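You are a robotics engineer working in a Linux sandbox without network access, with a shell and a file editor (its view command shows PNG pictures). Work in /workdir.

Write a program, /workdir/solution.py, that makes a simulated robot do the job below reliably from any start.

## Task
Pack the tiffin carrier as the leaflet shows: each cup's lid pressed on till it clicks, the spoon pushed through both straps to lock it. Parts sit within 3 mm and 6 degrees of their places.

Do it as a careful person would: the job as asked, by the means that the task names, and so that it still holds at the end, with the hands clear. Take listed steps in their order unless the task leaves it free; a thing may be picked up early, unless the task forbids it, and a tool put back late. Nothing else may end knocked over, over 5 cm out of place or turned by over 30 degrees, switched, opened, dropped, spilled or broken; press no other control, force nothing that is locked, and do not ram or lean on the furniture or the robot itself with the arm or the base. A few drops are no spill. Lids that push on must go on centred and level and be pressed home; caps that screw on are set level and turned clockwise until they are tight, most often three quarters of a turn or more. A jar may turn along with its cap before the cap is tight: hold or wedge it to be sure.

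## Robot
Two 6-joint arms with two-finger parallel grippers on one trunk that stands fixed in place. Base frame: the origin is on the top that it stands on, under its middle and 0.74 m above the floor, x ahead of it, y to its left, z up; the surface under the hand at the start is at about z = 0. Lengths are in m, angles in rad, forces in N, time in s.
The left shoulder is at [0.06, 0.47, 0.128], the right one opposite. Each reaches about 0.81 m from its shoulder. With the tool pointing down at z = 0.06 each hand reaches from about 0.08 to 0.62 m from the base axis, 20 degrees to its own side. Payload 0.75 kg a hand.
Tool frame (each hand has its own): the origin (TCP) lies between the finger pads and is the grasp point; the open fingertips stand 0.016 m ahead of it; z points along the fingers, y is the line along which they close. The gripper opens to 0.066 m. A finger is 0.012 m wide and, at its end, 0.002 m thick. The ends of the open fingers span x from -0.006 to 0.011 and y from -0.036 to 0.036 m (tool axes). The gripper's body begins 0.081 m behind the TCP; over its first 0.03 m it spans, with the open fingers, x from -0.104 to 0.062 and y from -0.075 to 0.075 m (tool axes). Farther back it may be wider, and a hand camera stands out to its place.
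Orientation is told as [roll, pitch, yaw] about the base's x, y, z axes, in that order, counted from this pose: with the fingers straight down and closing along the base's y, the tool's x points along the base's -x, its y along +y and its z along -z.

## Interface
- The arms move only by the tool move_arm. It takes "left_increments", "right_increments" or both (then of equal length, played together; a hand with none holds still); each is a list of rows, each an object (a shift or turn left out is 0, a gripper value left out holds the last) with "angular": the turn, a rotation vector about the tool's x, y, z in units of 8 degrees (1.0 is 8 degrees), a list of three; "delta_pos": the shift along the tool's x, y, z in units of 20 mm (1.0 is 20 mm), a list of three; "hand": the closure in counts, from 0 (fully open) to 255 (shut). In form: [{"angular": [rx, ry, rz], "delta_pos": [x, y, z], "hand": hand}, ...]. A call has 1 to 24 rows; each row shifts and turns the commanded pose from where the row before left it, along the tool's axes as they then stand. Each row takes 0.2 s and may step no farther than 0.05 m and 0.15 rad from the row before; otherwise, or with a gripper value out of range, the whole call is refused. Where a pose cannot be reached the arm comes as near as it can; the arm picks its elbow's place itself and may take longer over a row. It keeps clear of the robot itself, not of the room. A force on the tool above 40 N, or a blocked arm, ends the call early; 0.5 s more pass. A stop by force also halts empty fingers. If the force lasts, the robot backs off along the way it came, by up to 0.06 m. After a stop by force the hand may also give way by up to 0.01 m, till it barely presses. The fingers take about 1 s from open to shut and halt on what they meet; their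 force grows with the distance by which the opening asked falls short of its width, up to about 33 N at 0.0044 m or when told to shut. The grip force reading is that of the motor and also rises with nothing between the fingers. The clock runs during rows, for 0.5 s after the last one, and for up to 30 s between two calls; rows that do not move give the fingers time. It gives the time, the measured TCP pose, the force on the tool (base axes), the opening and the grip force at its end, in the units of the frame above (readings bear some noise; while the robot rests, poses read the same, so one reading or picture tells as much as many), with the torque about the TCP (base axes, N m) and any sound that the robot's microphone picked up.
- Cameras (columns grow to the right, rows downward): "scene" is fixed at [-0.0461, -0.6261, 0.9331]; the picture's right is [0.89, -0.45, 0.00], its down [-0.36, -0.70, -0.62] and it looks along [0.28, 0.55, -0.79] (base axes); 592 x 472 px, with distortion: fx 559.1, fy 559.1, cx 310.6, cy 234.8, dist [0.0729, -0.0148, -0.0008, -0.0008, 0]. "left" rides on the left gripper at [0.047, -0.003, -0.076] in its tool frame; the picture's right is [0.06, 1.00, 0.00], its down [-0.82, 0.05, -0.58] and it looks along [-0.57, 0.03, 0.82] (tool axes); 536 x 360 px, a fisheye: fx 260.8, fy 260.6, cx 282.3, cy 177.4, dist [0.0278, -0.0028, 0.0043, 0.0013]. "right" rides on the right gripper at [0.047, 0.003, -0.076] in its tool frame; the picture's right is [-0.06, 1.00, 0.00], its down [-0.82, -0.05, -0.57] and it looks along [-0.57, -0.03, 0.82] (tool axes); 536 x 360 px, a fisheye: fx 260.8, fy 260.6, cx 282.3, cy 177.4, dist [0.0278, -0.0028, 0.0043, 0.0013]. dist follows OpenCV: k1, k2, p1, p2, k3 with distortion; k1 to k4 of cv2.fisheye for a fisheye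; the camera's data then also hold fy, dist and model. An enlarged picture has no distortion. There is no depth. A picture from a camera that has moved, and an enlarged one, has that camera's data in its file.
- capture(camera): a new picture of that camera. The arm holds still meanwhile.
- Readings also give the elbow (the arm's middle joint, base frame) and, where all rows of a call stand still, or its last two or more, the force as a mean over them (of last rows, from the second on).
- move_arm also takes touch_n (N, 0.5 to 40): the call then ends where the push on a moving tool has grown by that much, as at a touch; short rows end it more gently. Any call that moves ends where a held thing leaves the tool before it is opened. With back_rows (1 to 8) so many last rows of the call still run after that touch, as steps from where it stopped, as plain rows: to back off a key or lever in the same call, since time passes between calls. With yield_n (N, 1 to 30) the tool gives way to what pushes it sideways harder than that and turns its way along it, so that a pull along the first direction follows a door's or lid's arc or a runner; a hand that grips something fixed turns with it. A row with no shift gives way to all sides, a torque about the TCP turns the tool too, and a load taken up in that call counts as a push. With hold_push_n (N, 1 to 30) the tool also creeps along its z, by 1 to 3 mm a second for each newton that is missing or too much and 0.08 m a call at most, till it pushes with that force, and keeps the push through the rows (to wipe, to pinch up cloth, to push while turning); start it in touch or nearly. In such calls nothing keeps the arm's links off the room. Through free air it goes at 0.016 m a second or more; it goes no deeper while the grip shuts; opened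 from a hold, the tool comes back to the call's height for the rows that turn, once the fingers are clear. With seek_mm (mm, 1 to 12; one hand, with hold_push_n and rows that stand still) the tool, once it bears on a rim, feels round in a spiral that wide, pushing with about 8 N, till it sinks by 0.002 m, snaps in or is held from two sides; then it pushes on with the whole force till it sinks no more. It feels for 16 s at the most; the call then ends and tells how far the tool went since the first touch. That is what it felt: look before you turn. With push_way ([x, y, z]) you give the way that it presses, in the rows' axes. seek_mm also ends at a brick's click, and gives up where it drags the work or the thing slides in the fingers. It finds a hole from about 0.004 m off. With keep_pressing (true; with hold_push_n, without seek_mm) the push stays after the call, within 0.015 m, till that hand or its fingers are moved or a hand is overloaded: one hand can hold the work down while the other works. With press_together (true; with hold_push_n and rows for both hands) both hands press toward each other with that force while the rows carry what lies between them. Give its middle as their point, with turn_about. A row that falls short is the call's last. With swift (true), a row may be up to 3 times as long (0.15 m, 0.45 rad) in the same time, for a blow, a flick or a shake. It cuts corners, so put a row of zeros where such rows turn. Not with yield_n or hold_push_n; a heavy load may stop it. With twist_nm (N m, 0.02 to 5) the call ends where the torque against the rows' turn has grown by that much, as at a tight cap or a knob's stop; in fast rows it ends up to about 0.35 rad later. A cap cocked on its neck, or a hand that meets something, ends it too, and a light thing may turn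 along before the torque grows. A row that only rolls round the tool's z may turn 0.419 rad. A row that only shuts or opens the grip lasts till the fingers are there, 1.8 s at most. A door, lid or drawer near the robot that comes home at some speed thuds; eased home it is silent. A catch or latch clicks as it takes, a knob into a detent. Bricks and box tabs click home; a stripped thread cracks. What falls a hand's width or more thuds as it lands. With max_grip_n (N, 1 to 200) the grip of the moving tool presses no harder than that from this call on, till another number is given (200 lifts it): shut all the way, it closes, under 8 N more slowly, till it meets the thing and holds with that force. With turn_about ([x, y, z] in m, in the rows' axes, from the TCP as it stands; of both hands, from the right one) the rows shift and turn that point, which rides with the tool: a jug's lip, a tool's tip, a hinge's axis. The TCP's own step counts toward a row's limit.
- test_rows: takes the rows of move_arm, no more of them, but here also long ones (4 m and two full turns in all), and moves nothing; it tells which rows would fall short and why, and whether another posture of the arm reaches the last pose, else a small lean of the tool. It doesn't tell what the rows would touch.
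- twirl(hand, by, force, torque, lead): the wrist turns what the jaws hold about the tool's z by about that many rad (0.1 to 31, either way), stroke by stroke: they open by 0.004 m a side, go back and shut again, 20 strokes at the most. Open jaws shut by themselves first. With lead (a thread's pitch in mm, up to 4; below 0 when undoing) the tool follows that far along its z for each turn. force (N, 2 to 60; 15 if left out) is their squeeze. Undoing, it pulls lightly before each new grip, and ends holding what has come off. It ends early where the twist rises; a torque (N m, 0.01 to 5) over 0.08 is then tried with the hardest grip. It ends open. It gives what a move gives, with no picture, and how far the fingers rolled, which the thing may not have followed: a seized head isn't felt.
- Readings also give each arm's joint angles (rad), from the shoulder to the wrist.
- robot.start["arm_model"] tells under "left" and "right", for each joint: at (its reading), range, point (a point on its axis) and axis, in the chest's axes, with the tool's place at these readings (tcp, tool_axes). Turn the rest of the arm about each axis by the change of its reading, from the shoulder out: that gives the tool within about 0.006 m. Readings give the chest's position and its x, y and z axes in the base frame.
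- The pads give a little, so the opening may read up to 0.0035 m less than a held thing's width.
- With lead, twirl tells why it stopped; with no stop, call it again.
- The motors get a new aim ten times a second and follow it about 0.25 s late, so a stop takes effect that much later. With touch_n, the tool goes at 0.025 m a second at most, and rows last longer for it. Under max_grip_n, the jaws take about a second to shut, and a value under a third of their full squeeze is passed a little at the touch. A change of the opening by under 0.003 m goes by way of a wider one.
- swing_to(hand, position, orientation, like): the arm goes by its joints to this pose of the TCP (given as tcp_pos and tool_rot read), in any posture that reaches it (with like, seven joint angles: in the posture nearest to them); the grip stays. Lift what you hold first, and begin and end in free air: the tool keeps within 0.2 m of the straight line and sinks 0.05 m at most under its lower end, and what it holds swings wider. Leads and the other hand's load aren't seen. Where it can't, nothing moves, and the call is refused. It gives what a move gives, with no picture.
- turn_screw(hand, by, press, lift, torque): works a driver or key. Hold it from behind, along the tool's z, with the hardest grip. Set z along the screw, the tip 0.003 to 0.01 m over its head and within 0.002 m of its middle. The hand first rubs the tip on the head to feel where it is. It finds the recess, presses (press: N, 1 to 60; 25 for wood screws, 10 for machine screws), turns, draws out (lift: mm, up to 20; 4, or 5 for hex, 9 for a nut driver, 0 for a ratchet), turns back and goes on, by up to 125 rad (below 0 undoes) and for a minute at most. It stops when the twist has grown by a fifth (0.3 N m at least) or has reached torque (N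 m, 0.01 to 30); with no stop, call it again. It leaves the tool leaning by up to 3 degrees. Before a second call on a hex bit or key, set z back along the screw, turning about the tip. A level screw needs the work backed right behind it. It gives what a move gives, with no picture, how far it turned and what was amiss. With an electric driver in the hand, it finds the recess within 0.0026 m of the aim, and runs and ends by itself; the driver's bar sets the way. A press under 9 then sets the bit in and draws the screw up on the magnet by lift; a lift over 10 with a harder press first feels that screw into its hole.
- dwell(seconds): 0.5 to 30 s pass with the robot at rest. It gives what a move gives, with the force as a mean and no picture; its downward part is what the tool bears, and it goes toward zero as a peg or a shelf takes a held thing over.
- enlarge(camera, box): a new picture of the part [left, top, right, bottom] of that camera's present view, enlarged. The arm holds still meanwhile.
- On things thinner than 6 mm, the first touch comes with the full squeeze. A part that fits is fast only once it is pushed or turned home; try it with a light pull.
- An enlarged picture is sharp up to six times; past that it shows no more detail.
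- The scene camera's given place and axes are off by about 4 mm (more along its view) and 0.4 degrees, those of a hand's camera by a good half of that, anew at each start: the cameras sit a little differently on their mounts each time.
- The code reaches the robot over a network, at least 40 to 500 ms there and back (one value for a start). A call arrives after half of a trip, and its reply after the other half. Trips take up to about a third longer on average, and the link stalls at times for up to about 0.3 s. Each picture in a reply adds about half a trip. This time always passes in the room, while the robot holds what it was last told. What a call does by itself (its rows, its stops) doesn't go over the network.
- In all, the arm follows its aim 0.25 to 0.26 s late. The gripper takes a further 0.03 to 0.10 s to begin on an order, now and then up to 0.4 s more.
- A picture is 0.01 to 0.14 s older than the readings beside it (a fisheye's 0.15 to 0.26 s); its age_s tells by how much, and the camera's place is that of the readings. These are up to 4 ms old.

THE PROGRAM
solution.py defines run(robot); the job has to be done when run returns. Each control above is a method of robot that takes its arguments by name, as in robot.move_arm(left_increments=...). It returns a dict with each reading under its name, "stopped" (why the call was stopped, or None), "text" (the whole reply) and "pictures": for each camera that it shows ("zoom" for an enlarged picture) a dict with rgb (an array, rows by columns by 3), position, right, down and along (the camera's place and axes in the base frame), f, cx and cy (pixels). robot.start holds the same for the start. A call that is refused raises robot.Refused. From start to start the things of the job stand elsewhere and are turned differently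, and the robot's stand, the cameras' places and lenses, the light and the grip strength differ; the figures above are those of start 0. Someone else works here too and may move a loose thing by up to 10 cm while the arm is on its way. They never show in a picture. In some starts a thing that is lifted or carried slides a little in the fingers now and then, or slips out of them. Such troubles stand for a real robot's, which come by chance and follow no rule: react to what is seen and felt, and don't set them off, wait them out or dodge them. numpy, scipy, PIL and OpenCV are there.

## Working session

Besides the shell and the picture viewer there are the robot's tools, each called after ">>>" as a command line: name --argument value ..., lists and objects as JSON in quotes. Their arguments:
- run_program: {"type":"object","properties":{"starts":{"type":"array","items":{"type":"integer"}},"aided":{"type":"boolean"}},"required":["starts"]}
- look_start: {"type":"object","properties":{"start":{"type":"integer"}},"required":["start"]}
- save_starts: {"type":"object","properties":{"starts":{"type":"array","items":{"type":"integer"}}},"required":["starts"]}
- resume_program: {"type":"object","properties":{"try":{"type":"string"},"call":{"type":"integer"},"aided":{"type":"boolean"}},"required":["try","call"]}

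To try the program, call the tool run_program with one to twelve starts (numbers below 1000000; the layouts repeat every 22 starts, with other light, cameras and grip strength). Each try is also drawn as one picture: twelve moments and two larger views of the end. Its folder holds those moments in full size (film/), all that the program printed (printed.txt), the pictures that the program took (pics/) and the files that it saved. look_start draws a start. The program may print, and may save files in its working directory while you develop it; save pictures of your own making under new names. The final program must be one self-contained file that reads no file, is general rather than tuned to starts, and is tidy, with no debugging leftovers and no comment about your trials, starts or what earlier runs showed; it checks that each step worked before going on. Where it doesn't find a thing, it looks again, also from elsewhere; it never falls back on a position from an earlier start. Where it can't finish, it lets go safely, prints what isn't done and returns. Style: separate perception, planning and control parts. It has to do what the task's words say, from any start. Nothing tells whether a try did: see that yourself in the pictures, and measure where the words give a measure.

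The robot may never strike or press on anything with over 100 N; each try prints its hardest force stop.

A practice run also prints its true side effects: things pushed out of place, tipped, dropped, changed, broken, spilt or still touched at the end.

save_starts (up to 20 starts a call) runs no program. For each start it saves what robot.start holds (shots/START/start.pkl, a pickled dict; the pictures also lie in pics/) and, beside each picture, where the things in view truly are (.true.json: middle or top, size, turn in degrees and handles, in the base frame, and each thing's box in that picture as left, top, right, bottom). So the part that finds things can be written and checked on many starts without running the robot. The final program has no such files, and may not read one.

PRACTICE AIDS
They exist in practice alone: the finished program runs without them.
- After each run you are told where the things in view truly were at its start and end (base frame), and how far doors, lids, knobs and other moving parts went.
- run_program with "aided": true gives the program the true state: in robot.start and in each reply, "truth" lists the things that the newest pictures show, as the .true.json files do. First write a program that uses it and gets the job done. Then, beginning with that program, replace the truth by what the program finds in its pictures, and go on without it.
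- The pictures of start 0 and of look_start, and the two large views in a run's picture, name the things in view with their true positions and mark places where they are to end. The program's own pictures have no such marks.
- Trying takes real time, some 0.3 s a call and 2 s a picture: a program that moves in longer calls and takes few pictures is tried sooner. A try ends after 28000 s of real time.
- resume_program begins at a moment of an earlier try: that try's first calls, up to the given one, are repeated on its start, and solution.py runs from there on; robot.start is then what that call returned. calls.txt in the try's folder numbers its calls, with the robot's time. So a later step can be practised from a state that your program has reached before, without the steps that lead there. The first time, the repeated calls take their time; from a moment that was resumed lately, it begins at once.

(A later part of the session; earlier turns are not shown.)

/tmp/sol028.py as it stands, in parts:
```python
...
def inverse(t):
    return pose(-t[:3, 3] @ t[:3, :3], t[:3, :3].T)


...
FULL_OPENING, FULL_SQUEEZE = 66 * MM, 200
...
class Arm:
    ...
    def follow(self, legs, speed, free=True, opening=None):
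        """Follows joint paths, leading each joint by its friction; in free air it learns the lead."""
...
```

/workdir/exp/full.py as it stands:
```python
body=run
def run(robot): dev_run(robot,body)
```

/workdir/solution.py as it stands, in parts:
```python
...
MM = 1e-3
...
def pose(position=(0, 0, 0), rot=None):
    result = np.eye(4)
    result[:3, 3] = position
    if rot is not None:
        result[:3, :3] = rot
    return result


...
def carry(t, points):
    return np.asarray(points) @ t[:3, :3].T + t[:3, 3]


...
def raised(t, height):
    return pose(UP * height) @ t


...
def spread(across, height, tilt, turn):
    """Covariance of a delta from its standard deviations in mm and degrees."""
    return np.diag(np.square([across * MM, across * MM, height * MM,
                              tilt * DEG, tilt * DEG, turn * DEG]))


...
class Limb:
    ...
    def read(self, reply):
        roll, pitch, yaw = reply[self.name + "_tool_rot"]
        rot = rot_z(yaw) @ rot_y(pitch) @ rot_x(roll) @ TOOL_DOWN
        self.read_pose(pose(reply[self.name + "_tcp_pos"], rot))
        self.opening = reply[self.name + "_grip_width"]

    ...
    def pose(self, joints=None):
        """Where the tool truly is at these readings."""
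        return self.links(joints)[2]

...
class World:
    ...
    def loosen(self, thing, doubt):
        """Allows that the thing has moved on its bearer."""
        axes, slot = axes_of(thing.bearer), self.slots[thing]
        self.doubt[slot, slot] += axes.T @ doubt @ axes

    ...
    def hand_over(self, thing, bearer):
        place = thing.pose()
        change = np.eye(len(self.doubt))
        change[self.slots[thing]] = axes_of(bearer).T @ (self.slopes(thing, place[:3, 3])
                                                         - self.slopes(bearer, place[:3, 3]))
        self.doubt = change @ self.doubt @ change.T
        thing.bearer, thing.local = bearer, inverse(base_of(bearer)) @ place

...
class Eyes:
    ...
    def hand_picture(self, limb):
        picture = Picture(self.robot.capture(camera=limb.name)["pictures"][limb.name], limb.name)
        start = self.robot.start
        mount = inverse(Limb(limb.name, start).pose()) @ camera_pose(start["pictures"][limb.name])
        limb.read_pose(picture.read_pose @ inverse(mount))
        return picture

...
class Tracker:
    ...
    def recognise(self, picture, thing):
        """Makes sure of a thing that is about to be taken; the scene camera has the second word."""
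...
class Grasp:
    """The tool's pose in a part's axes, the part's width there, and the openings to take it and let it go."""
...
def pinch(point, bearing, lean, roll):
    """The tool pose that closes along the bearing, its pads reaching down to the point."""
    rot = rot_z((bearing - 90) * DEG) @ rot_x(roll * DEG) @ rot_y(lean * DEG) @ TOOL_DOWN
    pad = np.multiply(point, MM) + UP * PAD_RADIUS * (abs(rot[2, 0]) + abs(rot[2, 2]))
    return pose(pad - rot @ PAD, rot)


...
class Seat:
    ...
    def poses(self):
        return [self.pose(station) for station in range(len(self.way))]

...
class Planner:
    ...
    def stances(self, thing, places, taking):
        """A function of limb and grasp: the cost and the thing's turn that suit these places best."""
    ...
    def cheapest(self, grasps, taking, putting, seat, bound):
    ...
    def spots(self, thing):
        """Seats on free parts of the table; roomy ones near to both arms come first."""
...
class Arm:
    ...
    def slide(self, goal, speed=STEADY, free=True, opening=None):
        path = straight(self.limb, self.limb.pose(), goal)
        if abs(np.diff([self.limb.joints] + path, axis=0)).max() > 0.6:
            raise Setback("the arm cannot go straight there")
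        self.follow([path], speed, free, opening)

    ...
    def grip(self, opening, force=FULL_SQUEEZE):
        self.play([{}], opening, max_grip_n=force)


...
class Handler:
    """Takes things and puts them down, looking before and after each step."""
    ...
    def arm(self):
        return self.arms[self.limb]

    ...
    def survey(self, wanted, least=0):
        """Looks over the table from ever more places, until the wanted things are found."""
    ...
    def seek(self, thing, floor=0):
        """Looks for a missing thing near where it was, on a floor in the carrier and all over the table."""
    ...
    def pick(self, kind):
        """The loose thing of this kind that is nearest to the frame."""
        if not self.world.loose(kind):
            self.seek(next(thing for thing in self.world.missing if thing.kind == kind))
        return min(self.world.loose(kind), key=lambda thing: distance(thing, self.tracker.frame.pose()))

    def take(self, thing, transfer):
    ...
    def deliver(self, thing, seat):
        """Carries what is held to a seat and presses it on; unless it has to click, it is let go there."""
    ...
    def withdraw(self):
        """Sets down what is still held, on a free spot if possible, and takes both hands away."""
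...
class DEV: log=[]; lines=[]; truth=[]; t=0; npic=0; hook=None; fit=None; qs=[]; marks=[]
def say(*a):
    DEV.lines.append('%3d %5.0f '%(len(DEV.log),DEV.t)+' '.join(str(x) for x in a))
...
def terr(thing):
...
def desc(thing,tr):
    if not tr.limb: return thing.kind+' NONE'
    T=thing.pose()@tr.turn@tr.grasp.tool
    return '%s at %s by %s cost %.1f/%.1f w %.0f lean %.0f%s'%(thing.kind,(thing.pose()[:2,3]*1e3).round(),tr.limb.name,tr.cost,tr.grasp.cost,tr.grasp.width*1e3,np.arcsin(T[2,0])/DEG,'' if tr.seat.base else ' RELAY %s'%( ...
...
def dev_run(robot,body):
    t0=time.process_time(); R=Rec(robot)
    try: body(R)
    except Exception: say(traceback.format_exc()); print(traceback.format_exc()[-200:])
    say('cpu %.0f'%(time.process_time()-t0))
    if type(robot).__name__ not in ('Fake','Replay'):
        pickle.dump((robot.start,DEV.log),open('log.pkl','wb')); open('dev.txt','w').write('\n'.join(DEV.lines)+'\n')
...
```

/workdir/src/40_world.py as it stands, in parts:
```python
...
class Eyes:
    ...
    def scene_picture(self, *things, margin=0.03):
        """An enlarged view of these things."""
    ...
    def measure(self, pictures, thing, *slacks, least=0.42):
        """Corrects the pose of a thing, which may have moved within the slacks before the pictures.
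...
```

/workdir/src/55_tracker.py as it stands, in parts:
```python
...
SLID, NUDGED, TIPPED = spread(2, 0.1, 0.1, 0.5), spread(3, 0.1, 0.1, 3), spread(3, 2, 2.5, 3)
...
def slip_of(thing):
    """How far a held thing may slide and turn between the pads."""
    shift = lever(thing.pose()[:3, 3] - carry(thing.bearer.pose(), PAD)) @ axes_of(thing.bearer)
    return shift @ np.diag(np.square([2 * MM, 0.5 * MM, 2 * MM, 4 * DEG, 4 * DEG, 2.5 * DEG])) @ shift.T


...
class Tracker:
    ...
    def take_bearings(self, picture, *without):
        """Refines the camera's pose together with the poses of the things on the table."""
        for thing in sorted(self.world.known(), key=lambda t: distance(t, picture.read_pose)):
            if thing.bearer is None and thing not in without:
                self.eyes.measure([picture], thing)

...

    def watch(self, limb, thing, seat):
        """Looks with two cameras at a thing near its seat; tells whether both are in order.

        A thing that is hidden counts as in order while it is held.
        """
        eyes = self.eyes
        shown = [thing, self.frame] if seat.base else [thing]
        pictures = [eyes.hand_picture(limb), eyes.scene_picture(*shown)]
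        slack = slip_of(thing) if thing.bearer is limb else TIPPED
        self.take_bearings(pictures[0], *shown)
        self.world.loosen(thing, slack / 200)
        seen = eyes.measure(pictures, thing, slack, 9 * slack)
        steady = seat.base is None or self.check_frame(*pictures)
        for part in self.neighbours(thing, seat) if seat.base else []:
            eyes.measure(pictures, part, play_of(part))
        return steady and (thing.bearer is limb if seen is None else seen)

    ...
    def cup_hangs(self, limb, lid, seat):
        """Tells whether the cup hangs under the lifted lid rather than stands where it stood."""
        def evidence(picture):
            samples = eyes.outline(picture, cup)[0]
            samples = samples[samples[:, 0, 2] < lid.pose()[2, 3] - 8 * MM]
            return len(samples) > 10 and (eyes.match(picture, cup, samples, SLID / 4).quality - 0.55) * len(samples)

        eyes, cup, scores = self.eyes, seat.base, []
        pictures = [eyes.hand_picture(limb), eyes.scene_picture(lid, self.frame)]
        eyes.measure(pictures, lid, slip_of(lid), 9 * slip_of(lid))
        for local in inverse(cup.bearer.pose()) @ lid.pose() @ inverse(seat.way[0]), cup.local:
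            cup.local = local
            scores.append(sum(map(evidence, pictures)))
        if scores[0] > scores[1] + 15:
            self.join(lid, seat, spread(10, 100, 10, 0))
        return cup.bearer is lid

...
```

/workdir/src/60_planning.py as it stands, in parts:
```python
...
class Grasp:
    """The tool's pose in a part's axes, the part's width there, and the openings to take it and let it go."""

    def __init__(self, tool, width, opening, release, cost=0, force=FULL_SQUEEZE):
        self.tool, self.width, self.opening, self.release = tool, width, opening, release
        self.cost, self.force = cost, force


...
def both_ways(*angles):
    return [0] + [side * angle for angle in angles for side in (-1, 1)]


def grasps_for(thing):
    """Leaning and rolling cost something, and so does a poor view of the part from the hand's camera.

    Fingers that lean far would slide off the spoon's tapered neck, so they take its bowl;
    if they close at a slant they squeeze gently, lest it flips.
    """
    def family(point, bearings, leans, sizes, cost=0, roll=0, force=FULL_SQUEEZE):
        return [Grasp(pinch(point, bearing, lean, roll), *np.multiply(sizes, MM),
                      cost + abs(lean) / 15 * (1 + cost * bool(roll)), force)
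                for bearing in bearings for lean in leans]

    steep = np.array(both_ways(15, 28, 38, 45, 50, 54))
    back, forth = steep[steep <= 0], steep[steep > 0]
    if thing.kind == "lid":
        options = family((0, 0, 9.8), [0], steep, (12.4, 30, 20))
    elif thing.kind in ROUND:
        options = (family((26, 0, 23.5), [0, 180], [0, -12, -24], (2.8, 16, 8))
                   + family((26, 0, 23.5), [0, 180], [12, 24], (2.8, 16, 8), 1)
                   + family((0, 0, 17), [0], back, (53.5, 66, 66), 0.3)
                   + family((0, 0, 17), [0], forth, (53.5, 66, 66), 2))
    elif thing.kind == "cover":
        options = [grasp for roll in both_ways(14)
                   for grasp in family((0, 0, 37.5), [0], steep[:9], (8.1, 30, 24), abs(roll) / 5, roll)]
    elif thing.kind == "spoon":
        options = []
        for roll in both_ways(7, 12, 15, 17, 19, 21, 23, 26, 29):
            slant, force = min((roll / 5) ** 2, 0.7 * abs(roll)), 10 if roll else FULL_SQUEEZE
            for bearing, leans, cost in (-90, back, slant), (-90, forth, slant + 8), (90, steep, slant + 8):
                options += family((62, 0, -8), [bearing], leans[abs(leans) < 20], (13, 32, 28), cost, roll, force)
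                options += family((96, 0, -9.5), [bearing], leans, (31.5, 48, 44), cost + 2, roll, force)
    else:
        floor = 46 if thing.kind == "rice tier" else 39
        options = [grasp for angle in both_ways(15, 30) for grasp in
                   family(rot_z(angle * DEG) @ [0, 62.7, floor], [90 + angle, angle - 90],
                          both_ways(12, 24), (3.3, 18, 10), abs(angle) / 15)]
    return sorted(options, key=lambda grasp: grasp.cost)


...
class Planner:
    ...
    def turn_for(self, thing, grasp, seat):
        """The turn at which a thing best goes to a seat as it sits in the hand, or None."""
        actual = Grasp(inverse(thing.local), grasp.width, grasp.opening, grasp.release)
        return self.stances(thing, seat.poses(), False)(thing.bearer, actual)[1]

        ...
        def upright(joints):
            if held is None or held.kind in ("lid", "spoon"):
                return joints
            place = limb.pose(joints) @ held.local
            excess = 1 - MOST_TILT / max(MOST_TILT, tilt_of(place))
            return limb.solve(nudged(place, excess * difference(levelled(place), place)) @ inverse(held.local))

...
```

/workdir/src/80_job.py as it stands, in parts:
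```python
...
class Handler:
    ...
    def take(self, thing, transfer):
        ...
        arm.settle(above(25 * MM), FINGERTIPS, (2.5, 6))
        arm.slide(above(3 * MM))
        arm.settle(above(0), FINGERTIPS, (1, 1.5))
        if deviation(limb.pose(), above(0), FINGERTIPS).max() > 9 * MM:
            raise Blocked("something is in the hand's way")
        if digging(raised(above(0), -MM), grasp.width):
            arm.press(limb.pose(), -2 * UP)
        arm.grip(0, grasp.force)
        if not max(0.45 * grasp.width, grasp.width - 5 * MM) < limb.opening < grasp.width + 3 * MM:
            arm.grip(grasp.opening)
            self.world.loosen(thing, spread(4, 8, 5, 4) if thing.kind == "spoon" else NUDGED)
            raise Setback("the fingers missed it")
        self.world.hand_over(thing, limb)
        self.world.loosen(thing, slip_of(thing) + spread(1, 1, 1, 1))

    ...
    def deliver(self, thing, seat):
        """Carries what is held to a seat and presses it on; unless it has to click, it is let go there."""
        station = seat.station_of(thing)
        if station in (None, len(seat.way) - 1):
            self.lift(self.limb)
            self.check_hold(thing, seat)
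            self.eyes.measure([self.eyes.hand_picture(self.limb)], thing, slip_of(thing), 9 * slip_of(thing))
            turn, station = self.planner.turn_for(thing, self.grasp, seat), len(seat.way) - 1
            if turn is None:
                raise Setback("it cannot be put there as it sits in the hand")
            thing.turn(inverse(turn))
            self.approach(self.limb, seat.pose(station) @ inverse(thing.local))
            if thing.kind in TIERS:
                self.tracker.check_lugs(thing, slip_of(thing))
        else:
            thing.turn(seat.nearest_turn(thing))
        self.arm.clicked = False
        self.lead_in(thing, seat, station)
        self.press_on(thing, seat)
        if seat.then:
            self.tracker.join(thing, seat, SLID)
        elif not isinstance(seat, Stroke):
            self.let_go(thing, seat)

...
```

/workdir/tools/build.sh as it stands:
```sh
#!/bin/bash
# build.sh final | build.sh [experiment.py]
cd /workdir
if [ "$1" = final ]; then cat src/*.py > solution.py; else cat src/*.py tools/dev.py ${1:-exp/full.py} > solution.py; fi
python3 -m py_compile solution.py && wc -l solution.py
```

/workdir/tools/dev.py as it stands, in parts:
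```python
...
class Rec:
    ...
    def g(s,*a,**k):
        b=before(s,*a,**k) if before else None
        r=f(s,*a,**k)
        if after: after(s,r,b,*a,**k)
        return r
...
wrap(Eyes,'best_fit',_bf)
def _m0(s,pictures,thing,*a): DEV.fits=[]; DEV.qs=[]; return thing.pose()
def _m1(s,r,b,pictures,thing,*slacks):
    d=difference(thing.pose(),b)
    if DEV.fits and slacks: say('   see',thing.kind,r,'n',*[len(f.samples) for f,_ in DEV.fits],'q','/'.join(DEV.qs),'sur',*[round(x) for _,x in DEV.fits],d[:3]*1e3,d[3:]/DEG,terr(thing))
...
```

```bash
cd /workdir; cat > exp/s5.py <<'E'
def body(robot):
    h=Handler(robot); h.survey(list(h.world.missing),least=2)
    sp=h.pick('spoon'); P=h.planner; rng=np.random.default_rng(int(robot.start['pictures']['scene']['f']*1000))
    def rim(roll,d): return [Grasp(pinch((96,s*(13.3-d),-3.8-0.6*d),-90,0,s*roll),2.5*MM,16*MM,16*MM,0) for s in (-1,1)]
    def neck(roll,z,o): return [Grasp(pinch((62,0,z),-90,0,s*roll),13*MM,o*MM,28*MM,0,10) for s in (-1,1)]
    V={'rim40':rim(40,2),'rim32':rim(32,2),'neck26':neck(26,-6,47),'neck23':neck(23,-6,52)}
    tr_=lambda: [(t['tilt'],t['yaw'],np.round(t['centre'],3).tolist()) for t in DEV.truth if t['name']=='locking spoon']
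    order=list(rng.permutation(['neck26','neck23']))+list(rng.permutation(['rim40','rim32']))
    for name in order:
        gs=V[name]
        try:
            if sp in h.world.missing: h.seek(sp)
            taking=P.stances(sp,[sp.pose()],True)
            tr=min((P.cheapest(gs,taking,P.stances(sp,spot.poses(),True),spot,60) for spot in P.spots(sp)[:20]),key=lambda t:t.cost)
            say('##',name,desc(sp,tr))
            if not tr.limb: continue
            h.take(sp,tr); T=h.limb.pose()
            say('##     w %.1f'%(h.limb.opening*1e3),h.limb.joints.round(2).tolist())
            h.arm.slide(raised(T,0.03)); h.arm.slide(raised(T,0.02)); h.arm.slide(raised(T,0.03)); h.eyes.hand_picture(h.limb)
            say('##     lifted w %.1f'%(h.limb.opening*1e3),tr_())
            if name==order[-1]: h.deliver(sp,tr.seat)
            else:
                h.arm.slide(T); h.world.hand_over(sp,None); h.arm.grip(h.grasp.release); h.arm.slide(T@pose([0,0,-0.04])); h.world.loosen(sp,spread(4,4,3,4)); h.tracker.recognise(h.eyes.hand_picture(h.limb),sp)
            say('##     put',tr_(),terr(sp))
        except Setback as e:
            say('##     setback',e)
            if sp.bearer: h.withdraw()
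    h.withdraw()
def run(robot): dev_run(robot,body)
E
bash tools/build.sh exp/s5.py; python3 - <<'E'
exec(open('/workdir/solution.py').read())
for s in (-1,1):
    T=pinch((96,s*11.3,-5),-90,0,s*40); print(T[:3,2],carry(T,[[0.003,0,0.016]])*1e3)
E
```

```text
2412 solution.py
[-0.   0.6 -0.8] [[95.9 -8.1 -5. ]]
[ 0.  -0.6 -0.8] [[95.9  8.1 -5. ]]
```

>>> run_program --starts '[173,151,129,124]' --aided true

```text
start 173: the program ran to its end; ended at 150 s after 85 calls; force stops 0; side effects: none; picture: runs/030_start173/film.png
truly, at the start (base frame, m): tiffin frame middle [0.368, 0.138, 0.102], turned 63.0 degrees; rice tier middle [0.171, 0.267, 0.031], turned 5.0 degrees; empty tier middle [0.39, 0.397, 0.031], turned -5.0 degrees; pickle cup middle [0.186, 0.037, 0.016], turned 167.0 degrees; pickle cup middle [0.521, 0.062, 0.016], turned -160.0 degrees; pickle cup middle [0.175, 0.129, 0.016], turned 45.0 degrees; empty tier middle [0.514, 0.605, 0.031], turned -57.0 degrees; chutney cup middle [0.249, -0.096, 0.016], turned -90.0 degrees; chutney cup middle [0.145, -0.072, 0.016], turned -11.0 degrees; chutney cup middle [0.442, -0.031, 0.016], turned 141.0 degrees; tiffin cover middle [0.283, 0.572, 0.025], turned -18.0 degrees; locking spoon middle [0.613, -0.112, 0.013], turned -62.0 degrees; cup lid middle [0.348, -0.11, 0.01], turned 64.0 degrees; cup lid middle [0.431, -0.132, 0.01], turned 87.0 degrees; cup lid middle [0.199, -0.191, 0.01], turned 143.0 degrees; cup lid middle [0.08, -0.205, 0.01], turned -90.0 degrees
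truly, at the end (base frame, m): tiffin frame middle [0.368, 0.138, 0.102], turned 63.0 degrees; rice tier middle [0.171, 0.267, 0.031], turned 5.0 degrees; empty tier middle [0.39, 0.397, 0.031], turned -5.0 degrees; pickle cup middle [0.186, 0.037, 0.016], turned 167.0 degrees; pickle cup middle [0.521, 0.062, 0.016], turned -160.0 degrees; pickle cup middle [0.175, 0.129, 0.016], turned 45.0 degrees; empty tier middle [0.514, 0.605, 0.031], turned -57.0 degrees; chutney cup middle [0.249, -0.096, 0.016], turned -90.0 degrees; chutney cup middle [0.145, -0.072, 0.016], turned -11.0 degrees; chutney cup middle [0.442, -0.031, 0.016], turned 141.0 degrees; tiffin cover middle [0.283, 0.572, 0.025], turned -18.0 degrees; locking spoon middle [0.629, -0.157, 0.017], turned 60.0 degrees; cup lid middle [0.348, -0.11, 0.01], turned 64.0 degrees; cup lid middle [0.431, -0.132, 0.01], turned 87.0 degrees; cup lid middle [0.199, -0.191, 0.01], turned 143.0 degrees; cup lid middle [0.08, -0.205, 0.01], turned -90.0 degrees
^^^^^^^^^^^^^^^^^^^^^^^^^^^^^^^^^^^
  File "solution.py", line 2334, in g
    b=before(s,*a,**k) if before else None
      ~~~~~~^^^^^^^^^^
TypeError: _m0() got an unexpected keyword argument 'least'

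start 151: the program ran to its end; ended at 146 s after 87 calls; force stops 0; side effects: none; picture: runs/030_start151/film.png
truly, at the start (base frame, m): tiffin frame middle [0.368, 0.138, 0.102], turned 63.0 degrees; rice tier middle [0.171, 0.267, 0.031], turned 5.0 degrees; empty tier middle [0.39, 0.397, 0.031], turned -5.0 degrees; pickle cup middle [0.186, 0.037, 0.016], turned 167.0 degrees; pickle cup middle [0.521, 0.062, 0.016], turned -160.0 degrees; pickle cup middle [0.175, 0.129, 0.016], turned 45.0 degrees; empty tier middle [0.514, 0.605, 0.031], turned -57.0 degrees; chutney cup middle [0.249, -0.096, 0.016], turned -90.0 degrees; chutney cup middle [0.145, -0.072, 0.016], turned -11.0 degrees; chutney cup middle [0.442, -0.031, 0.016], turned 141.0 degrees; tiffin cover middle [0.283, 0.572, 0.025], turned -18.0 degrees; locking spoon middle [0.613, -0.112, 0.013], turned -62.0 degrees; cup lid middle [0.348, -0.11, 0.01], turned 64.0 degrees; cup lid middle [0.431, -0.132, 0.01], turned 87.0 degrees; cup lid middle [0.199, -0.191, 0.01], turned 143.0 degrees; cup lid middle [0.08, -0.205, 0.01], turned -90.0 degrees
truly, at the end (base frame, m): tiffin frame middle [0.368, 0.138, 0.102], turned 63.0 degrees; rice tier middle [0.171, 0.267, 0.031], turned 5.0 degrees; empty tier middle [0.39, 0.397, 0.031], turned -5.0 degrees; pickle cup middle [0.186, 0.037, 0.016], turned 167.0 degrees; pickle cup middle [0.521, 0.062, 0.016], turned -160.0 degrees; pickle cup middle [0.175, 0.129, 0.016], turned 45.0 degrees; empty tier middle [0.514, 0.605, 0.031], turned -57.0 degrees; chutney cup middle [0.249, -0.096, 0.016], turned -90.0 degrees; chutney cup middle [0.145, -0.072, 0.016], turned -11.0 degrees; chutney cup middle [0.442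, -0.031, 0.016], turned 141.0 degrees; tiffin cover middle [0.283, 0.572, 0.025], turned -18.0 degrees; locking spoon middle [0.615, -0.113, 0.014], turned -45.0 degrees; cup lid middle [0.348, -0.11, 0.01], turned 64.0 degrees; cup lid middle [0.431, -0.132, 0.01], turned 87.0 degrees; cup lid middle [0.199, -0.191, 0.01], turned 143.0 degrees; cup lid middle [0.08, -0.205, 0.01], turned -90.0 degrees

start 129: the program ran to its end; ended at 175 s after 111 calls; force stops 0; side effects: none; picture: runs/030_start129/film.png
truly, at the start (base frame, m): tiffin frame middle [0.368, 0.138, 0.102], turned 63.0 degrees; rice tier middle [0.171, 0.267, 0.031], turned 5.0 degrees; empty tier middle [0.39, 0.397, 0.031], turned -5.0 degrees; pickle cup middle [0.186, 0.037, 0.016], turned 167.0 degrees; pickle cup middle [0.521, 0.062, 0.016], turned -160.0 degrees; pickle cup middle [0.175, 0.129, 0.016], turned 45.0 degrees; empty tier middle [0.514, 0.605, 0.031], turned -57.0 degrees; chutney cup middle [0.249, -0.096, 0.016], turned -90.0 degrees; chutney cup middle [0.145, -0.072, 0.016], turned -11.0 degrees; chutney cup middle [0.442, -0.031, 0.016], turned 141.0 degrees; tiffin cover middle [0.283, 0.572, 0.025], turned -18.0 degrees; locking spoon middle [0.613, -0.112, 0.013], turned -62.0 degrees; cup lid middle [0.348, -0.11, 0.01], turned 64.0 degrees; cup lid middle [0.431, -0.132, 0.01], turned 87.0 degrees; cup lid middle [0.199, -0.191, 0.01], turned 143.0 degrees; cup lid middle [0.08, -0.205, 0.01], turned -90.0 degrees
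truly, at the end (base frame, m): tiffin frame middle [0.368, 0.138, 0.102], turned 63.0 degrees; rice tier middle [0.171, 0.267, 0.031], turned 5.0 degrees; empty tier middle [0.39, 0.397, 0.031], turned -5.0 degrees; pickle cup middle [0.186, 0.037, 0.016], turned 167.0 degrees; pickle cup middle [0.521, 0.062, 0.016], turned -160.0 degrees; pickle cup middle [0.175, 0.129, 0.016], turned 45.0 degrees; empty tier middle [0.514, 0.605, 0.031], turned -57.0 degrees; chutney cup middle [0.249, -0.096, 0.016], turned -90.0 degrees; chutney cup middle [0.145, -0.072, 0.016], turned -11.0 degrees; chutney cup middle [0.442, -0.031, 0.016], turned 141.0 degrees; tiffin cover middle [0.283, 0.572, 0.025], turned -18.0 degrees; locking spoon middle [0.594, -0.126, 0.019], turned -40.0 degrees; cup lid middle [0.348, -0.11, 0.01], turned 64.0 degrees; cup lid middle [0.431, -0.132, 0.01], turned 87.0 degrees; cup lid middle [0.199, -0.191, 0.01], turned 143.0 degrees; cup lid middle [0.08, -0.205, 0.01], turned -90.0 degrees

start 124: the program ran to its end; ended at 186 s after 107 calls; force stops 0; side effects: none; picture: runs/030_start124/film.png
truly, at the start (base frame, m): tiffin frame middle [0.374, 0.233, 0.102], turned -93.0 degrees; rice tier middle [0.177, 0.313, 0.031], turned 172.0 degrees; empty tier middle [0.412, 0.424, 0.031], turned -87.0 degrees; pickle cup middle [0.153, -0.002, 0.016], turned -128.0 degrees; pickle cup middle [0.41, 0.108, 0.016], turned -163.0 degrees; pickle cup middle [0.09, 0.151, 0.016], turned 51.0 degrees; empty tier middle [0.491, 0.688, 0.031], turned 29.0 degrees; chutney cup middle [0.239, 0.201, 0.016], turned 127.0 degrees; chutney cup middle [0.317, -0.003, 0.016], turned -91.0 degrees; chutney cup middle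 [0.278, 0.102, 0.016], turned 136.0 degrees; tiffin cover middle [0.204, 0.638, 0.025], turned 102.0 degrees; locking spoon middle [0.572, -0.052, 0.013], turned -57.0 degrees; cup lid middle [0.245, -0.084, 0.01], turned -90.0 degrees; cup lid middle [0.053, -0.09, 0.01], turned 15.0 degrees; cup lid middle [0.435, -0.024, 0.01], turned -26.0 degrees; cup lid middle [0.149, -0.154, 0.01], turned -60.0 degrees
truly, at the end (base frame, m): tiffin frame middle [0.374, 0.233, 0.102], turned -93.0 degrees; rice tier middle [0.177, 0.313, 0.031], turned 172.0 degrees; empty tier middle [0.412, 0.424, 0.031], turned -87.0 degrees; pickle cup middle [0.153, -0.002, 0.016], turned -128.0 degrees; pickle cup middle [0.41, 0.108, 0.016], turned -163.0 degrees; pickle cup middle [0.09, 0.151, 0.016], turned 51.0 degrees; empty tier middle [0.491, 0.688, 0.031], turned 29.0 degrees; chutney cup middle [0.239, 0.201, 0.016], turned 127.0 degrees; chutney cup middle [0.317, -0.003, 0.016], turned -91.0 degrees; chutney cup middle [0.278, 0.102, 0.016], turned 136.0 degrees; tiffin cover middle [0.204, 0.638, 0.025], turned 102.0 degrees; locking spoon middle [0.558, -0.074, 0.019], turned -19.0 degrees; cup lid middle [0.245, -0.084, 0.01], turned -90.0 degrees; cup lid middle [0.053, -0.09, 0.01], turned 15.0 degrees; cup lid middle [0.435, -0.024, 0.01], turned -26.0 degrees; cup lid middle [0.149, -0.154, 0.01], turned -60.0 degrees
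```

```bash
cd /workdir; for s in 173 151 129 124; do echo $s; grep "##\|grip 0.0" runs/030_start$s/dev.txt | cut -c1-150; done
```

```text
173
 24    44 ## neck23 spoon at [ 610. -105.] by right cost 9.9/0.0 w 13 lean -0 RELAY [ 220. -240.]
 40    77   grip 0.0 -> 1.9 10.0
 41    78 ##     setback the fingers missed it
 41    78 ## neck26 spoon at [ 610. -107.] by right cost 6.9/0.0 w 13 lean -0 RELAY [ 220. -240.]
 57   106   grip 0.0 -> 9.6 2.1
 57   106 ##     w 9.6 [0.5, 0.9, 0.87, -0.01, 0.91, -1.65]
 61   111 ##     lifted w 1.9 [(64, -57.0, [0.608, -0.116, 0.053])]
 65   118 ##     put [(0, -58.0, [0.607, -0.115, 0.013])] err [-1.4  5.8  0.3] yaw 0.4 tilt 0.1/0
 65   118 ## rim32 spoon at [ 606. -109.] by right cost 1.9/0.0 w 2 lean 0 RELAY [ 220. -240.]
 78   138   grip 0.0 -> 0.0 23.4
 79   139 ##     setback the fingers missed it
 79   139 ## rim40 spoon at [ 606. -110.] by right cost 3.4/0.0 w 2 lean 0 RELAY [ 260. -240.]
151
 24    40 ## neck23 spoon at [ 617. -104.] by right cost 8.7/0.0 w 13 lean -0 RELAY [ 220. -240.]
 40    67   grip 0.0 -> 13.5 8.7
 40    67 ##     w 13.5 [0.5, 0.95, 0.78, -0.01, 1.01, -1.62]
 44    72 ##     lifted w 13.5 [(0, -61.0, [0.613, -0.112, 0.041])]
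 48    78 ##     put [(0, -61.0, [0.613, -0.112, 0.013])] err [4.7 4.6 0.5] yaw 0.5 tilt 0.2/0
 48    78 ## neck26 spoon at [ 618. -107.] by right cost 6.5/0.0 w 13 lean -0 RELAY [ 220. -240.]
 62   102   grip 0.0 -> 5.0 9.2
 63   103 ##     setback the fingers missed it
 63   103 ## rim40 spoon at [ 618. -108.] by right cost 3.6/0.0 w 2 lean -0 RELAY [ 260. -240.]
 70   114 ##     setback it has been moved
 70   114 ## rim32 spoon at [ 622. -109.] by right cost 2.6/0.0 w 2 lean -7 RELAY [ 220. -240.]
 82   131   grip 0.0 -> 0.0 15.8
 83   132 ##     setback the fingers missed it
129
 24    37 ## neck26 spoon at [ 625. -103.] by right cost 9.7/0.0 w 13 lean -0 RELAY [540. -80.]
 40    65   grip 0.0 -> 12.8 8.3
 40    65 ##     w 12.8 [0.5, 0.91, 0.87, -0.03, 0.92, -1.6]
 45    71 ##     lifted w 12.8 [(1, -61.0, [0.614, -0.111, 0.044])]
 49    77 ##     put [(0, -59.0, [0.605, -0.117, 0.013])] err [9.9 5.4 0.3] yaw 0.2 tilt 0.7/0
 49    77 ## neck23 spoon at [ 615. -112.] by right cost 7.5/0.0 w 13 lean -1 RELAY [ 220. -240.]
 63    99   grip 0.0 -> 12.8 8.0
 63    99 ##     w 12.8 [0.48, 0.94, 0.79, 0.02, 1.02, -1.69]
 67   105 ##     lifted w 12.8 [(1, -56.0, [0.604, -0.116, 0.038])]
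 71   110 ##     put [(0, -55.0, [0.607, -0.114, 0.013])] err [8.8 2.5 0.9] yaw -0.2 tilt 0.1/0
 71   110 ## rim40 spoon at [ 616. -112.] by right cost 3.6/0.0 w 2 lean -0 RELAY [ 260. -240.]
 86   132   grip 0.0 -> 4.4 27.1
 86   132 ##     w 4.4 [0.39, 0.76, 1.25, 0.32, 0.47, -2.09]
 90   137 ##     lifted w 4.0 [(37, -45.0, [0.596, -0.123, 0.052])]
 94   142 ##     put [(1, -41.0, [0.594, -0.125, 0.014])] err [15.3  9.8 -8.4] yaw -7.2 tilt 6.5/1
 94   142 ## rim32 spoon at [ 609. -115.] by right cost 2.1/0.0 w 2 lean 6 RELAY [ 220. -240.]
105   159   grip 0.0 -> 0.0 21.1
106   160 ##     setback the fingers missed it
124
 23    38 ## neck23 spoon at [579. -54.] by right cost 8.1/0.0 w 13 lean -0 RELAY [ 460. -240.]
 39    65   grip 0.0 -> 13.0 8.9
 39    65 ##     w 13.0 [0.6, 0.95, 0.76, -0.01, 1.02, -1.55]
 43    70 ##     lifted w 13.0 [(1, -56.0, [0.572, -0.052, 0.041])]
 47    75 ##     put [(0, -56.0, [0.573, -0.051, 0.013])] err [ 6.3 -4.2  0.1] yaw -0.7 tilt 0.2/0
 47    75 ## neck26 spoon at [579. -55.] by right cost 6.5/0.0 w 13 lean 0 RELAY [ 460. -240.]
 61    97   grip 0.0 -> 12.7 9.1
 61    97 ##     w 12.7 [0.6, 0.91, 0.87, -0.0, 0.91, -1.56]
 62    99 ##     setback the arm stopped in row 4 (right hand): the held thing left the tool; the commanded pose is now the measured one
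 68   114 ## rim40 spoon at [587. -49.] by right cost 3.7/0.0 w 2 lean 0 RELAY [ 460. -200.]
 82   143   grip 0.0 -> 4.6 33.0
 82   143 ##     w 4.6 [0.51, 0.78, 1.21, 0.23, 0.47, -1.89]
 86   148 ##     lifted w 4.3 [(37, -43.0, [0.565, -0.059, 0.047])]
 90   154 ##     put [(1, -38.0, [0.562, -0.061, 0.014])] err [12.8  4.  -9.2] yaw -6.5 tilt 5.5/1
 90   154 ## rim32 spoon at [575. -57.] by right cost 2.2/0.0 w 2 lean 5 RELAY [ 460. -200.]
101   170   grip 0.0 -> 0.0 23.7
102   171 ##     setback the fingers missed it
```

```bash
cd /workdir; cat > /tmp/e.py <<'E'
import sys; sys.path.insert(0,'tools'); from sub import sub
sub('60','''    """The tool's pose in a part's axes, the part's width there, and the openings to take it and let it go."""

    def __init__(self, tool, width, opening, release, cost=0, force=FULL_SQUEEZE):
        self.tool, self.width, self.opening, self.release = tool, width, opening, release
''','''    """The tool's pose in a part's axes, and the openings that hold it (at the least), take it and let it go."""

    def __init__(self, tool, least, width, opening, release, cost=0, force=FULL_SQUEEZE):
        self.tool, self.least, self.width, self.opening, self.release = tool, least, width, opening, release
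''')
sub('60','''    Fingers that lean far would slide off the spoon's tapered neck, so they take its bowl;
    if they close at a slant they squeeze gently, lest it flips.
''','''    Fingers that lean far would slide off the spoon's tapered neck, so they take its bowl.
    If they close at a slant, they squeeze gently lest it turns on edge. At the steepest slant
    it does so anyway; it can then be carried to the table, where it falls back upright.
''')
sub('60','(12.4, 30, 20)','(7.4, 12.4, 30, 20)')
sub('60','[0, -12, -24], (2.8, 16, 8)','[0, -12, -24], (1.3, 2.8, 16, 8)')
sub('60','[12, 24], (2.8, 16, 8)','[12, 24], (1.3, 2.8, 16, 8)')
sub('60','back, (53.5, 66, 66)','back, (48.5, 53.5, 66, 66)')
sub('60','forth, (53.5, 66, 66)','forth, (48.5, 53.5, 66, 66)')
sub('60','(8.1, 30, 24)','(3.6, 8.1, 30, 24)')
sub('60','(3.3, 18, 10)','(1.5, 3.3, 18, 10)')
s=open('src/60_planning.py').read(); a=s.index('        for roll in both_ways(7, 12'); b=s.index('    else:\n        floor = 46')
s=s[:a]+'''        for roll in both_ways(7, 12, 15, 17, 18.5, 20, 28):
            slant, force = min(19, (roll / 5) ** 2), 10 if 0 < abs(roll) <= 20 else FULL_SQUEEZE
            neck, bowl = (0.8, 0.8) if abs(roll) >= 15 else (8, 26.5)
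            for bearing, leans, cost in (-90, back, slant), (-90, forth, slant + 8), (90, steep, slant + 8):
                slight = leans[abs(leans) < 20]
                options += family((62, 0, -8), [bearing], slight, (neck, 13, 32, 28), cost, roll, force)
                if abs(roll) <= 20:
                    options += family((96, 0, -9.5), [bearing], leans, (bowl, 31.5, 48, 44), cost + 2, roll, force)
'''+s[b:]
open('src/60_planning.py','w').write(s)
sub('60','Grasp(inverse(thing.local), grasp.width,','Grasp(inverse(thing.local), grasp.least, grasp.width,')
sub('80','''        if not max(0.45 * grasp.width, grasp.width - 5 * MM) < limb.opening < grasp.width + 3 * MM:
            arm.grip(grasp.opening)
''','''        if not grasp.least < limb.opening < grasp.width + 3 * MM:
            arm.grip(grasp.opening)
            grasp.cost += 1
''')
sub('80','self.eyes.measure([self.eyes.hand_picture(self.limb)], thing, slip_of(thing), 9 * slip_of(thing))','self.tracker.follow([self.eyes.hand_picture(self.limb)], thing)')
sub('55','''    def watch(self, limb, thing, seat):
        """Looks with two cameras at a thing near its seat; tells whether both are in order.

        A thing that is hidden counts as in order while it is held.
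        """
        eyes = self.eyes
        shown = [thing, self.frame] if seat.base else [thing]
        pictures = [eyes.hand_picture(limb), eyes.scene_picture(*shown)]
        slack = slip_of(thing) if thing.bearer is limb else TIPPED
        self.take_bearings(pictures[0], *shown)
        self.world.loosen(thing, slack / 200)
        seen = eyes.measure(pictures, thing, slack, 9 * slack)
''','''    def follow(self, pictures, thing):
        """Measures a thing that is held or was just let go; tells whether it is there.

        While it is held, a hidden thing counts as there, and so does a spoon that stands on edge.
        """
        held = isinstance(thing.bearer, Limb)
        if held and thing.kind == "spoon" and thing.bearer.opening < 7.5 * MM:
            return True
        slack = slip_of(thing) if held else TIPPED
        self.world.loosen(thing, slack / 200)
        seen = self.eyes.measure(pictures, thing, slack, 9 * slack)
        return held if seen is None else seen

    def watch(self, limb, thing, seat):
        """Looks with two cameras at a thing near its seat; tells whether both are in order."""
        eyes = self.eyes
        shown = [thing, self.frame] if seat.base else [thing]
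        pictures = [eyes.hand_picture(limb), eyes.scene_picture(*shown)]
        self.take_bearings(pictures[0], *shown)
        seen = self.follow(pictures, thing)
''')
sub('55','        return steady and (thing.bearer is limb if seen is None else seen)','        return seen and steady')
sub('55','        eyes.measure(pictures, lid, slip_of(lid), 9 * slip_of(lid))','        self.follow(pictures, lid)')
sub('tools/dev.py','def _m0(s,pictures,thing,*a)','def _m0(s,pictures,thing,*a,**k)')
sub('tools/dev.py','def _m1(s,r,b,pictures,thing,*slacks)','def _m1(s,r,b,pictures,thing,*slacks,**k)')
E
python3 /tmp/e.py; cat > exp/s6.py <<'E'
def body(robot):
    h=Handler(robot); h.survey(list(h.world.missing),least=2)
    sp=h.pick('spoon'); P=h.planner
    gs=[g for g in grasps_for(sp) if abs(g.tool[2,1])>0.42]
    tr_=lambda: [(t['tilt'],t['yaw'],np.round(t['centre'],3).tolist()) for t in DEV.truth if t['name']=='locking spoon']
    taking=P.stances(sp,[sp.pose()],True)
    tr=min((P.cheapest(gs,taking,P.stances(sp,spot.poses(),True),spot,60) for spot in P.spots(sp)[:40]),key=lambda t:t.cost)
    say('##',desc(sp,tr))
    try:
        h.take(sp,tr)
        say('##     w %.1f'%(h.limb.opening*1e3),h.limb.joints.round(2).tolist())
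        h.deliver(sp,tr.seat); say('##     put',tr_(),terr(sp))
    except Setback as e:
        say('##     setback',e,tr_())
    h.withdraw()
def run(robot): dev_run(robot,body)
E
bash tools/build.sh exp/s6.py; grep -n "Grasp(\|\.width\|measure" tools/fake.py
```

```text
2412 solution.py
26:                if 'hand' in r: s.w[h]=.066*(1-r['hand']/255) or G['H'].grasp.width
34:Eyes.measure=lambda *a,**k: True
```

>>> run_program --starts '[173,151,129,124,107]' --aided true

```text
start 173: the program ran to its end; ended at 110 s after 65 calls; force stops 0; side effects: none; picture: runs/031_start173/film.png
truly, at the start (base frame, m): tiffin frame middle [0.368, 0.138, 0.102], turned 63.0 degrees; rice tier middle [0.171, 0.267, 0.031], turned 5.0 degrees; empty tier middle [0.39, 0.397, 0.031], turned -5.0 degrees; pickle cup middle [0.186, 0.037, 0.016], turned 167.0 degrees; pickle cup middle [0.521, 0.062, 0.016], turned -160.0 degrees; pickle cup middle [0.175, 0.129, 0.016], turned 45.0 degrees; empty tier middle [0.514, 0.605, 0.031], turned -57.0 degrees; chutney cup middle [0.249, -0.096, 0.016], turned -90.0 degrees; chutney cup middle [0.145, -0.072, 0.016], turned -11.0 degrees; chutney cup middle [0.442, -0.031, 0.016], turned 141.0 degrees; tiffin cover middle [0.283, 0.572, 0.025], turned -18.0 degrees; locking spoon middle [0.613, -0.112, 0.013], turned -62.0 degrees; cup lid middle [0.348, -0.11, 0.01], turned 64.0 degrees; cup lid middle [0.431, -0.132, 0.01], turned 87.0 degrees; cup lid middle [0.199, -0.191, 0.01], turned 143.0 degrees; cup lid middle [0.08, -0.205, 0.01], turned -90.0 degrees
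truly, at the end (base frame, m): tiffin frame middle [0.368, 0.138, 0.102], turned 63.0 degrees; rice tier middle [0.171, 0.267, 0.031], turned 5.0 degrees; empty tier middle [0.39, 0.397, 0.031], turned -5.0 degrees; pickle cup middle [0.186, 0.037, 0.016], turned 167.0 degrees; pickle cup middle [0.521, 0.062, 0.016], turned -160.0 degrees; pickle cup middle [0.175, 0.129, 0.016], turned 45.0 degrees; empty tier middle [0.514, 0.605, 0.031], turned -57.0 degrees; chutney cup middle [0.249, -0.096, 0.016], turned -90.0 degrees; chutney cup middle [0.145, -0.072, 0.016], turned -11.0 degrees; chutney cup middle [0.442, -0.031, 0.016], turned 141.0 degrees; tiffin cover middle [0.283, 0.572, 0.025], turned -18.0 degrees; locking spoon middle [0.224, -0.243, 0.002], turned -148.0 degrees; cup lid middle [0.348, -0.11, 0.01], turned 64.0 degrees; cup lid middle [0.431, -0.132, 0.01], turned 87.0 degrees; cup lid middle [0.199, -0.191, 0.01], turned 143.0 degrees; cup lid middle [0.08, -0.205, 0.01], turned -90.0 degrees

start 151: the program ran to its end; ended at 104 s after 65 calls; force stops 0; side effects: none; picture: runs/031_start151/film.png
truly, at the start (base frame, m): tiffin frame middle [0.368, 0.138, 0.102], turned 63.0 degrees; rice tier middle [0.171, 0.267, 0.031], turned 5.0 degrees; empty tier middle [0.39, 0.397, 0.031], turned -5.0 degrees; pickle cup middle [0.186, 0.037, 0.016], turned 167.0 degrees; pickle cup middle [0.521, 0.062, 0.016], turned -160.0 degrees; pickle cup middle [0.175, 0.129, 0.016], turned 45.0 degrees; empty tier middle [0.514, 0.605, 0.031], turned -57.0 degrees; chutney cup middle [0.249, -0.096, 0.016], turned -90.0 degrees; chutney cup middle [0.145, -0.072, 0.016], turned -11.0 degrees; chutney cup middle [0.442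, -0.031, 0.016], turned 141.0 degrees; tiffin cover middle [0.283, 0.572, 0.025], turned -18.0 degrees; locking spoon middle [0.613, -0.112, 0.013], turned -62.0 degrees; cup lid middle [0.348, -0.11, 0.01], turned 64.0 degrees; cup lid middle [0.431, -0.132, 0.01], turned 87.0 degrees; cup lid middle [0.199, -0.191, 0.01], turned 143.0 degrees; cup lid middle [0.08, -0.205, 0.01], turned -90.0 degrees
truly, at the end (base frame, m): tiffin frame middle [0.368, 0.138, 0.102], turned 63.0 degrees; rice tier middle [0.171, 0.267, 0.031], turned 5.0 degrees; empty tier middle [0.39, 0.397, 0.031], turned -5.0 degrees; pickle cup middle [0.186, 0.037, 0.016], turned 167.0 degrees; pickle cup middle [0.521, 0.062, 0.016], turned -160.0 degrees; pickle cup middle [0.175, 0.129, 0.016], turned 45.0 degrees; empty tier middle [0.514, 0.605, 0.031], turned -57.0 degrees; chutney cup middle [0.249, -0.096, 0.016], turned -90.0 degrees; chutney cup middle [0.145, -0.072, 0.016], turned -11.0 degrees; chutney cup middle [0.442, -0.031, 0.016], turned 141.0 degrees; tiffin cover middle [0.283, 0.572, 0.025], turned -18.0 degrees; locking spoon middle [0.254, -0.25, 0.002], turned -146.0 degrees; cup lid middle [0.348, -0.11, 0.01], turned 64.0 degrees; cup lid middle [0.431, -0.132, 0.01], turned 87.0 degrees; cup lid middle [0.199, -0.191, 0.01], turned 143.0 degrees; cup lid middle [0.08, -0.205, 0.01], turned -90.0 degrees

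start 129: the program ran to its end; ended at 101 s after 67 calls; force stops 0; side effects: none; picture: runs/031_start129/film.png
truly, at the start (base frame, m): tiffin frame middle [0.368, 0.138, 0.102], turned 63.0 degrees; rice tier middle [0.171, 0.267, 0.031], turned 5.0 degrees; empty tier middle [0.39, 0.397, 0.031], turned -5.0 degrees; pickle cup middle [0.186, 0.037, 0.016], turned 167.0 degrees; pickle cup middle [0.521, 0.062, 0.016], turned -160.0 degrees; pickle cup middle [0.175, 0.129, 0.016], turned 45.0 degrees; empty tier middle [0.514, 0.605, 0.031], turned -57.0 degrees; chutney cup middle [0.249, -0.096, 0.016], turned -90.0 degrees; chutney cup middle [0.145, -0.072, 0.016], turned -11.0 degrees; chutney cup middle [0.442, -0.031, 0.016], turned 141.0 degrees; tiffin cover middle [0.283, 0.572, 0.025], turned -18.0 degrees; locking spoon middle [0.613, -0.112, 0.013], turned -62.0 degrees; cup lid middle [0.348, -0.11, 0.01], turned 64.0 degrees; cup lid middle [0.431, -0.132, 0.01], turned 87.0 degrees; cup lid middle [0.199, -0.191, 0.01], turned 143.0 degrees; cup lid middle [0.08, -0.205, 0.01], turned -90.0 degrees
truly, at the end (base frame, m): tiffin frame middle [0.368, 0.138, 0.102], turned 63.0 degrees; rice tier middle [0.171, 0.267, 0.031], turned 5.0 degrees; empty tier middle [0.39, 0.397, 0.031], turned -5.0 degrees; pickle cup middle [0.186, 0.037, 0.016], turned 167.0 degrees; pickle cup middle [0.521, 0.062, 0.016], turned -160.0 degrees; pickle cup middle [0.175, 0.129, 0.016], turned 45.0 degrees; empty tier middle [0.514, 0.605, 0.031], turned -57.0 degrees; chutney cup middle [0.249, -0.096, 0.016], turned -90.0 degrees; chutney cup middle [0.145, -0.072, 0.016], turned -11.0 degrees; chutney cup middle [0.442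, -0.031, 0.016], turned 141.0 degrees; tiffin cover middle [0.283, 0.572, 0.025], turned -18.0 degrees; locking spoon middle [0.217, -0.293, 0.002], turned -145.0 degrees; cup lid middle [0.348, -0.11, 0.01], turned 64.0 degrees; cup lid middle [0.431, -0.132, 0.01], turned 87.0 degrees; cup lid middle [0.199, -0.191, 0.01], turned 143.0 degrees; cup lid middle [0.08, -0.205, 0.01], turned -90.0 degrees

start 124: the program ran to its end; ended at 97 s after 65 calls; force stops 0; side effects: none; picture: runs/031_start124/film.png
truly, at the start (base frame, m): tiffin frame middle [0.374, 0.233, 0.102], turned -93.0 degrees; rice tier middle [0.177, 0.313, 0.031], turned 172.0 degrees; empty tier middle [0.412, 0.424, 0.031], turned -87.0 degrees; pickle cup middle [0.153, -0.002, 0.016], turned -128.0 degrees; pickle cup middle [0.41, 0.108, 0.016], turned -163.0 degrees; pickle cup middle [0.09, 0.151, 0.016], turned 51.0 degrees; empty tier middle [0.491, 0.688, 0.031], turned 29.0 degrees; chutney cup middle [0.239, 0.201, 0.016], turned 127.0 degrees; chutney cup middle [0.317, -0.003, 0.016], turned -91.0 degrees; chutney cup middle [0.278, 0.102, 0.016], turned 136.0 degrees; tiffin cover middle [0.204, 0.638, 0.025], turned 102.0 degrees; locking spoon middle [0.572, -0.052, 0.013], turned -57.0 degrees; cup lid middle [0.245, -0.084, 0.01], turned -90.0 degrees; cup lid middle [0.053, -0.09, 0.01], turned 15.0 degrees; cup lid middle [0.435, -0.024, 0.01], turned -26.0 degrees; cup lid middle [0.149, -0.154, 0.01], turned -60.0 degrees
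truly, at the end (base frame, m): tiffin frame middle [0.374, 0.233, 0.102], turned -93.0 degrees; rice tier middle [0.177, 0.313, 0.031], turned 172.0 degrees; empty tier middle [0.412, 0.424, 0.031], turned -87.0 degrees; pickle cup middle [0.153, -0.002, 0.016], turned -128.0 degrees; pickle cup middle [0.41, 0.108, 0.016], turned -163.0 degrees; pickle cup middle [0.09, 0.151, 0.016], turned 51.0 degrees; empty tier middle [0.491, 0.688, 0.031], turned 29.0 degrees; chutney cup middle [0.239, 0.201, 0.016], turned 127.0 degrees; chutney cup middle [0.317, -0.003, 0.016], turned -91.0 degrees; chutney cup middle [0.278, 0.102, 0.016], turned 136.0 degrees; tiffin cover middle [0.204, 0.638, 0.025], turned 102.0 degrees; locking spoon middle [0.175, -0.202, 0.002], turned -147.0 degrees; cup lid middle [0.245, -0.084, 0.01], turned -90.0 degrees; cup lid middle [0.053, -0.09, 0.01], turned 15.0 degrees; cup lid middle [0.435, -0.024, 0.01], turned -26.0 degrees; cup lid middle [0.149, -0.154, 0.01], turned -60.0 degrees

start 107: the program ran to its end; ended at 115 s after 62 calls; force stops 0; side effects: none; picture: runs/031_start107/film.png
truly, at the start (base frame, m): tiffin frame middle [0.368, 0.138, 0.102], turned 63.0 degrees; rice tier middle [0.171, 0.267, 0.031], turned 5.0 degrees; empty tier middle [0.39, 0.397, 0.031], turned -5.0 degrees; pickle cup middle [0.186, 0.037, 0.016], turned 167.0 degrees; pickle cup middle [0.521, 0.062, 0.016], turned -160.0 degrees; pickle cup middle [0.175, 0.129, 0.016], turned 45.0 degrees; empty tier middle [0.514, 0.605, 0.031], turned -57.0 degrees; chutney cup middle [0.249, -0.096, 0.016], turned -90.0 degrees; chutney cup middle [0.145, -0.072, 0.016], turned -11.0 degrees; chutney cup middle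 [0.442, -0.031, 0.016], turned 141.0 degrees; tiffin cover middle [0.283, 0.572, 0.025], turned -18.0 degrees; locking spoon middle [0.613, -0.112, 0.013], turned -62.0 degrees; cup lid middle [0.348, -0.11, 0.01], turned 64.0 degrees; cup lid middle [0.431, -0.132, 0.01], turned 87.0 degrees; cup lid middle [0.199, -0.191, 0.01], turned 143.0 degrees; cup lid middle [0.08, -0.205, 0.01], turned -90.0 degrees
truly, at the end (base frame, m): tiffin frame middle [0.368, 0.138, 0.102], turned 63.0 degrees; rice tier middle [0.171, 0.267, 0.031], turned 5.0 degrees; empty tier middle [0.39, 0.397, 0.031], turned -5.0 degrees; pickle cup middle [0.186, 0.037, 0.016], turned 167.0 degrees; pickle cup middle [0.521, 0.062, 0.016], turned -160.0 degrees; pickle cup middle [0.175, 0.129, 0.016], turned 45.0 degrees; empty tier middle [0.514, 0.605, 0.031], turned -57.0 degrees; chutney cup middle [0.249, -0.096, 0.016], turned -90.0 degrees; chutney cup middle [0.145, -0.072, 0.016], turned -11.0 degrees; chutney cup middle [0.442, -0.031, 0.016], turned 141.0 degrees; tiffin cover middle [0.283, 0.572, 0.025], turned -18.0 degrees; locking spoon middle [0.412, -0.203, 0.002], turned -177.0 degrees; cup lid middle [0.348, -0.11, 0.01], turned 64.0 degrees; cup lid middle [0.431, -0.132, 0.01], turned 87.0 degrees; cup lid middle [0.199, -0.191, 0.01], turned 143.0 degrees; cup lid middle [0.08, -0.205, 0.01], turned -90.0 degrees
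```

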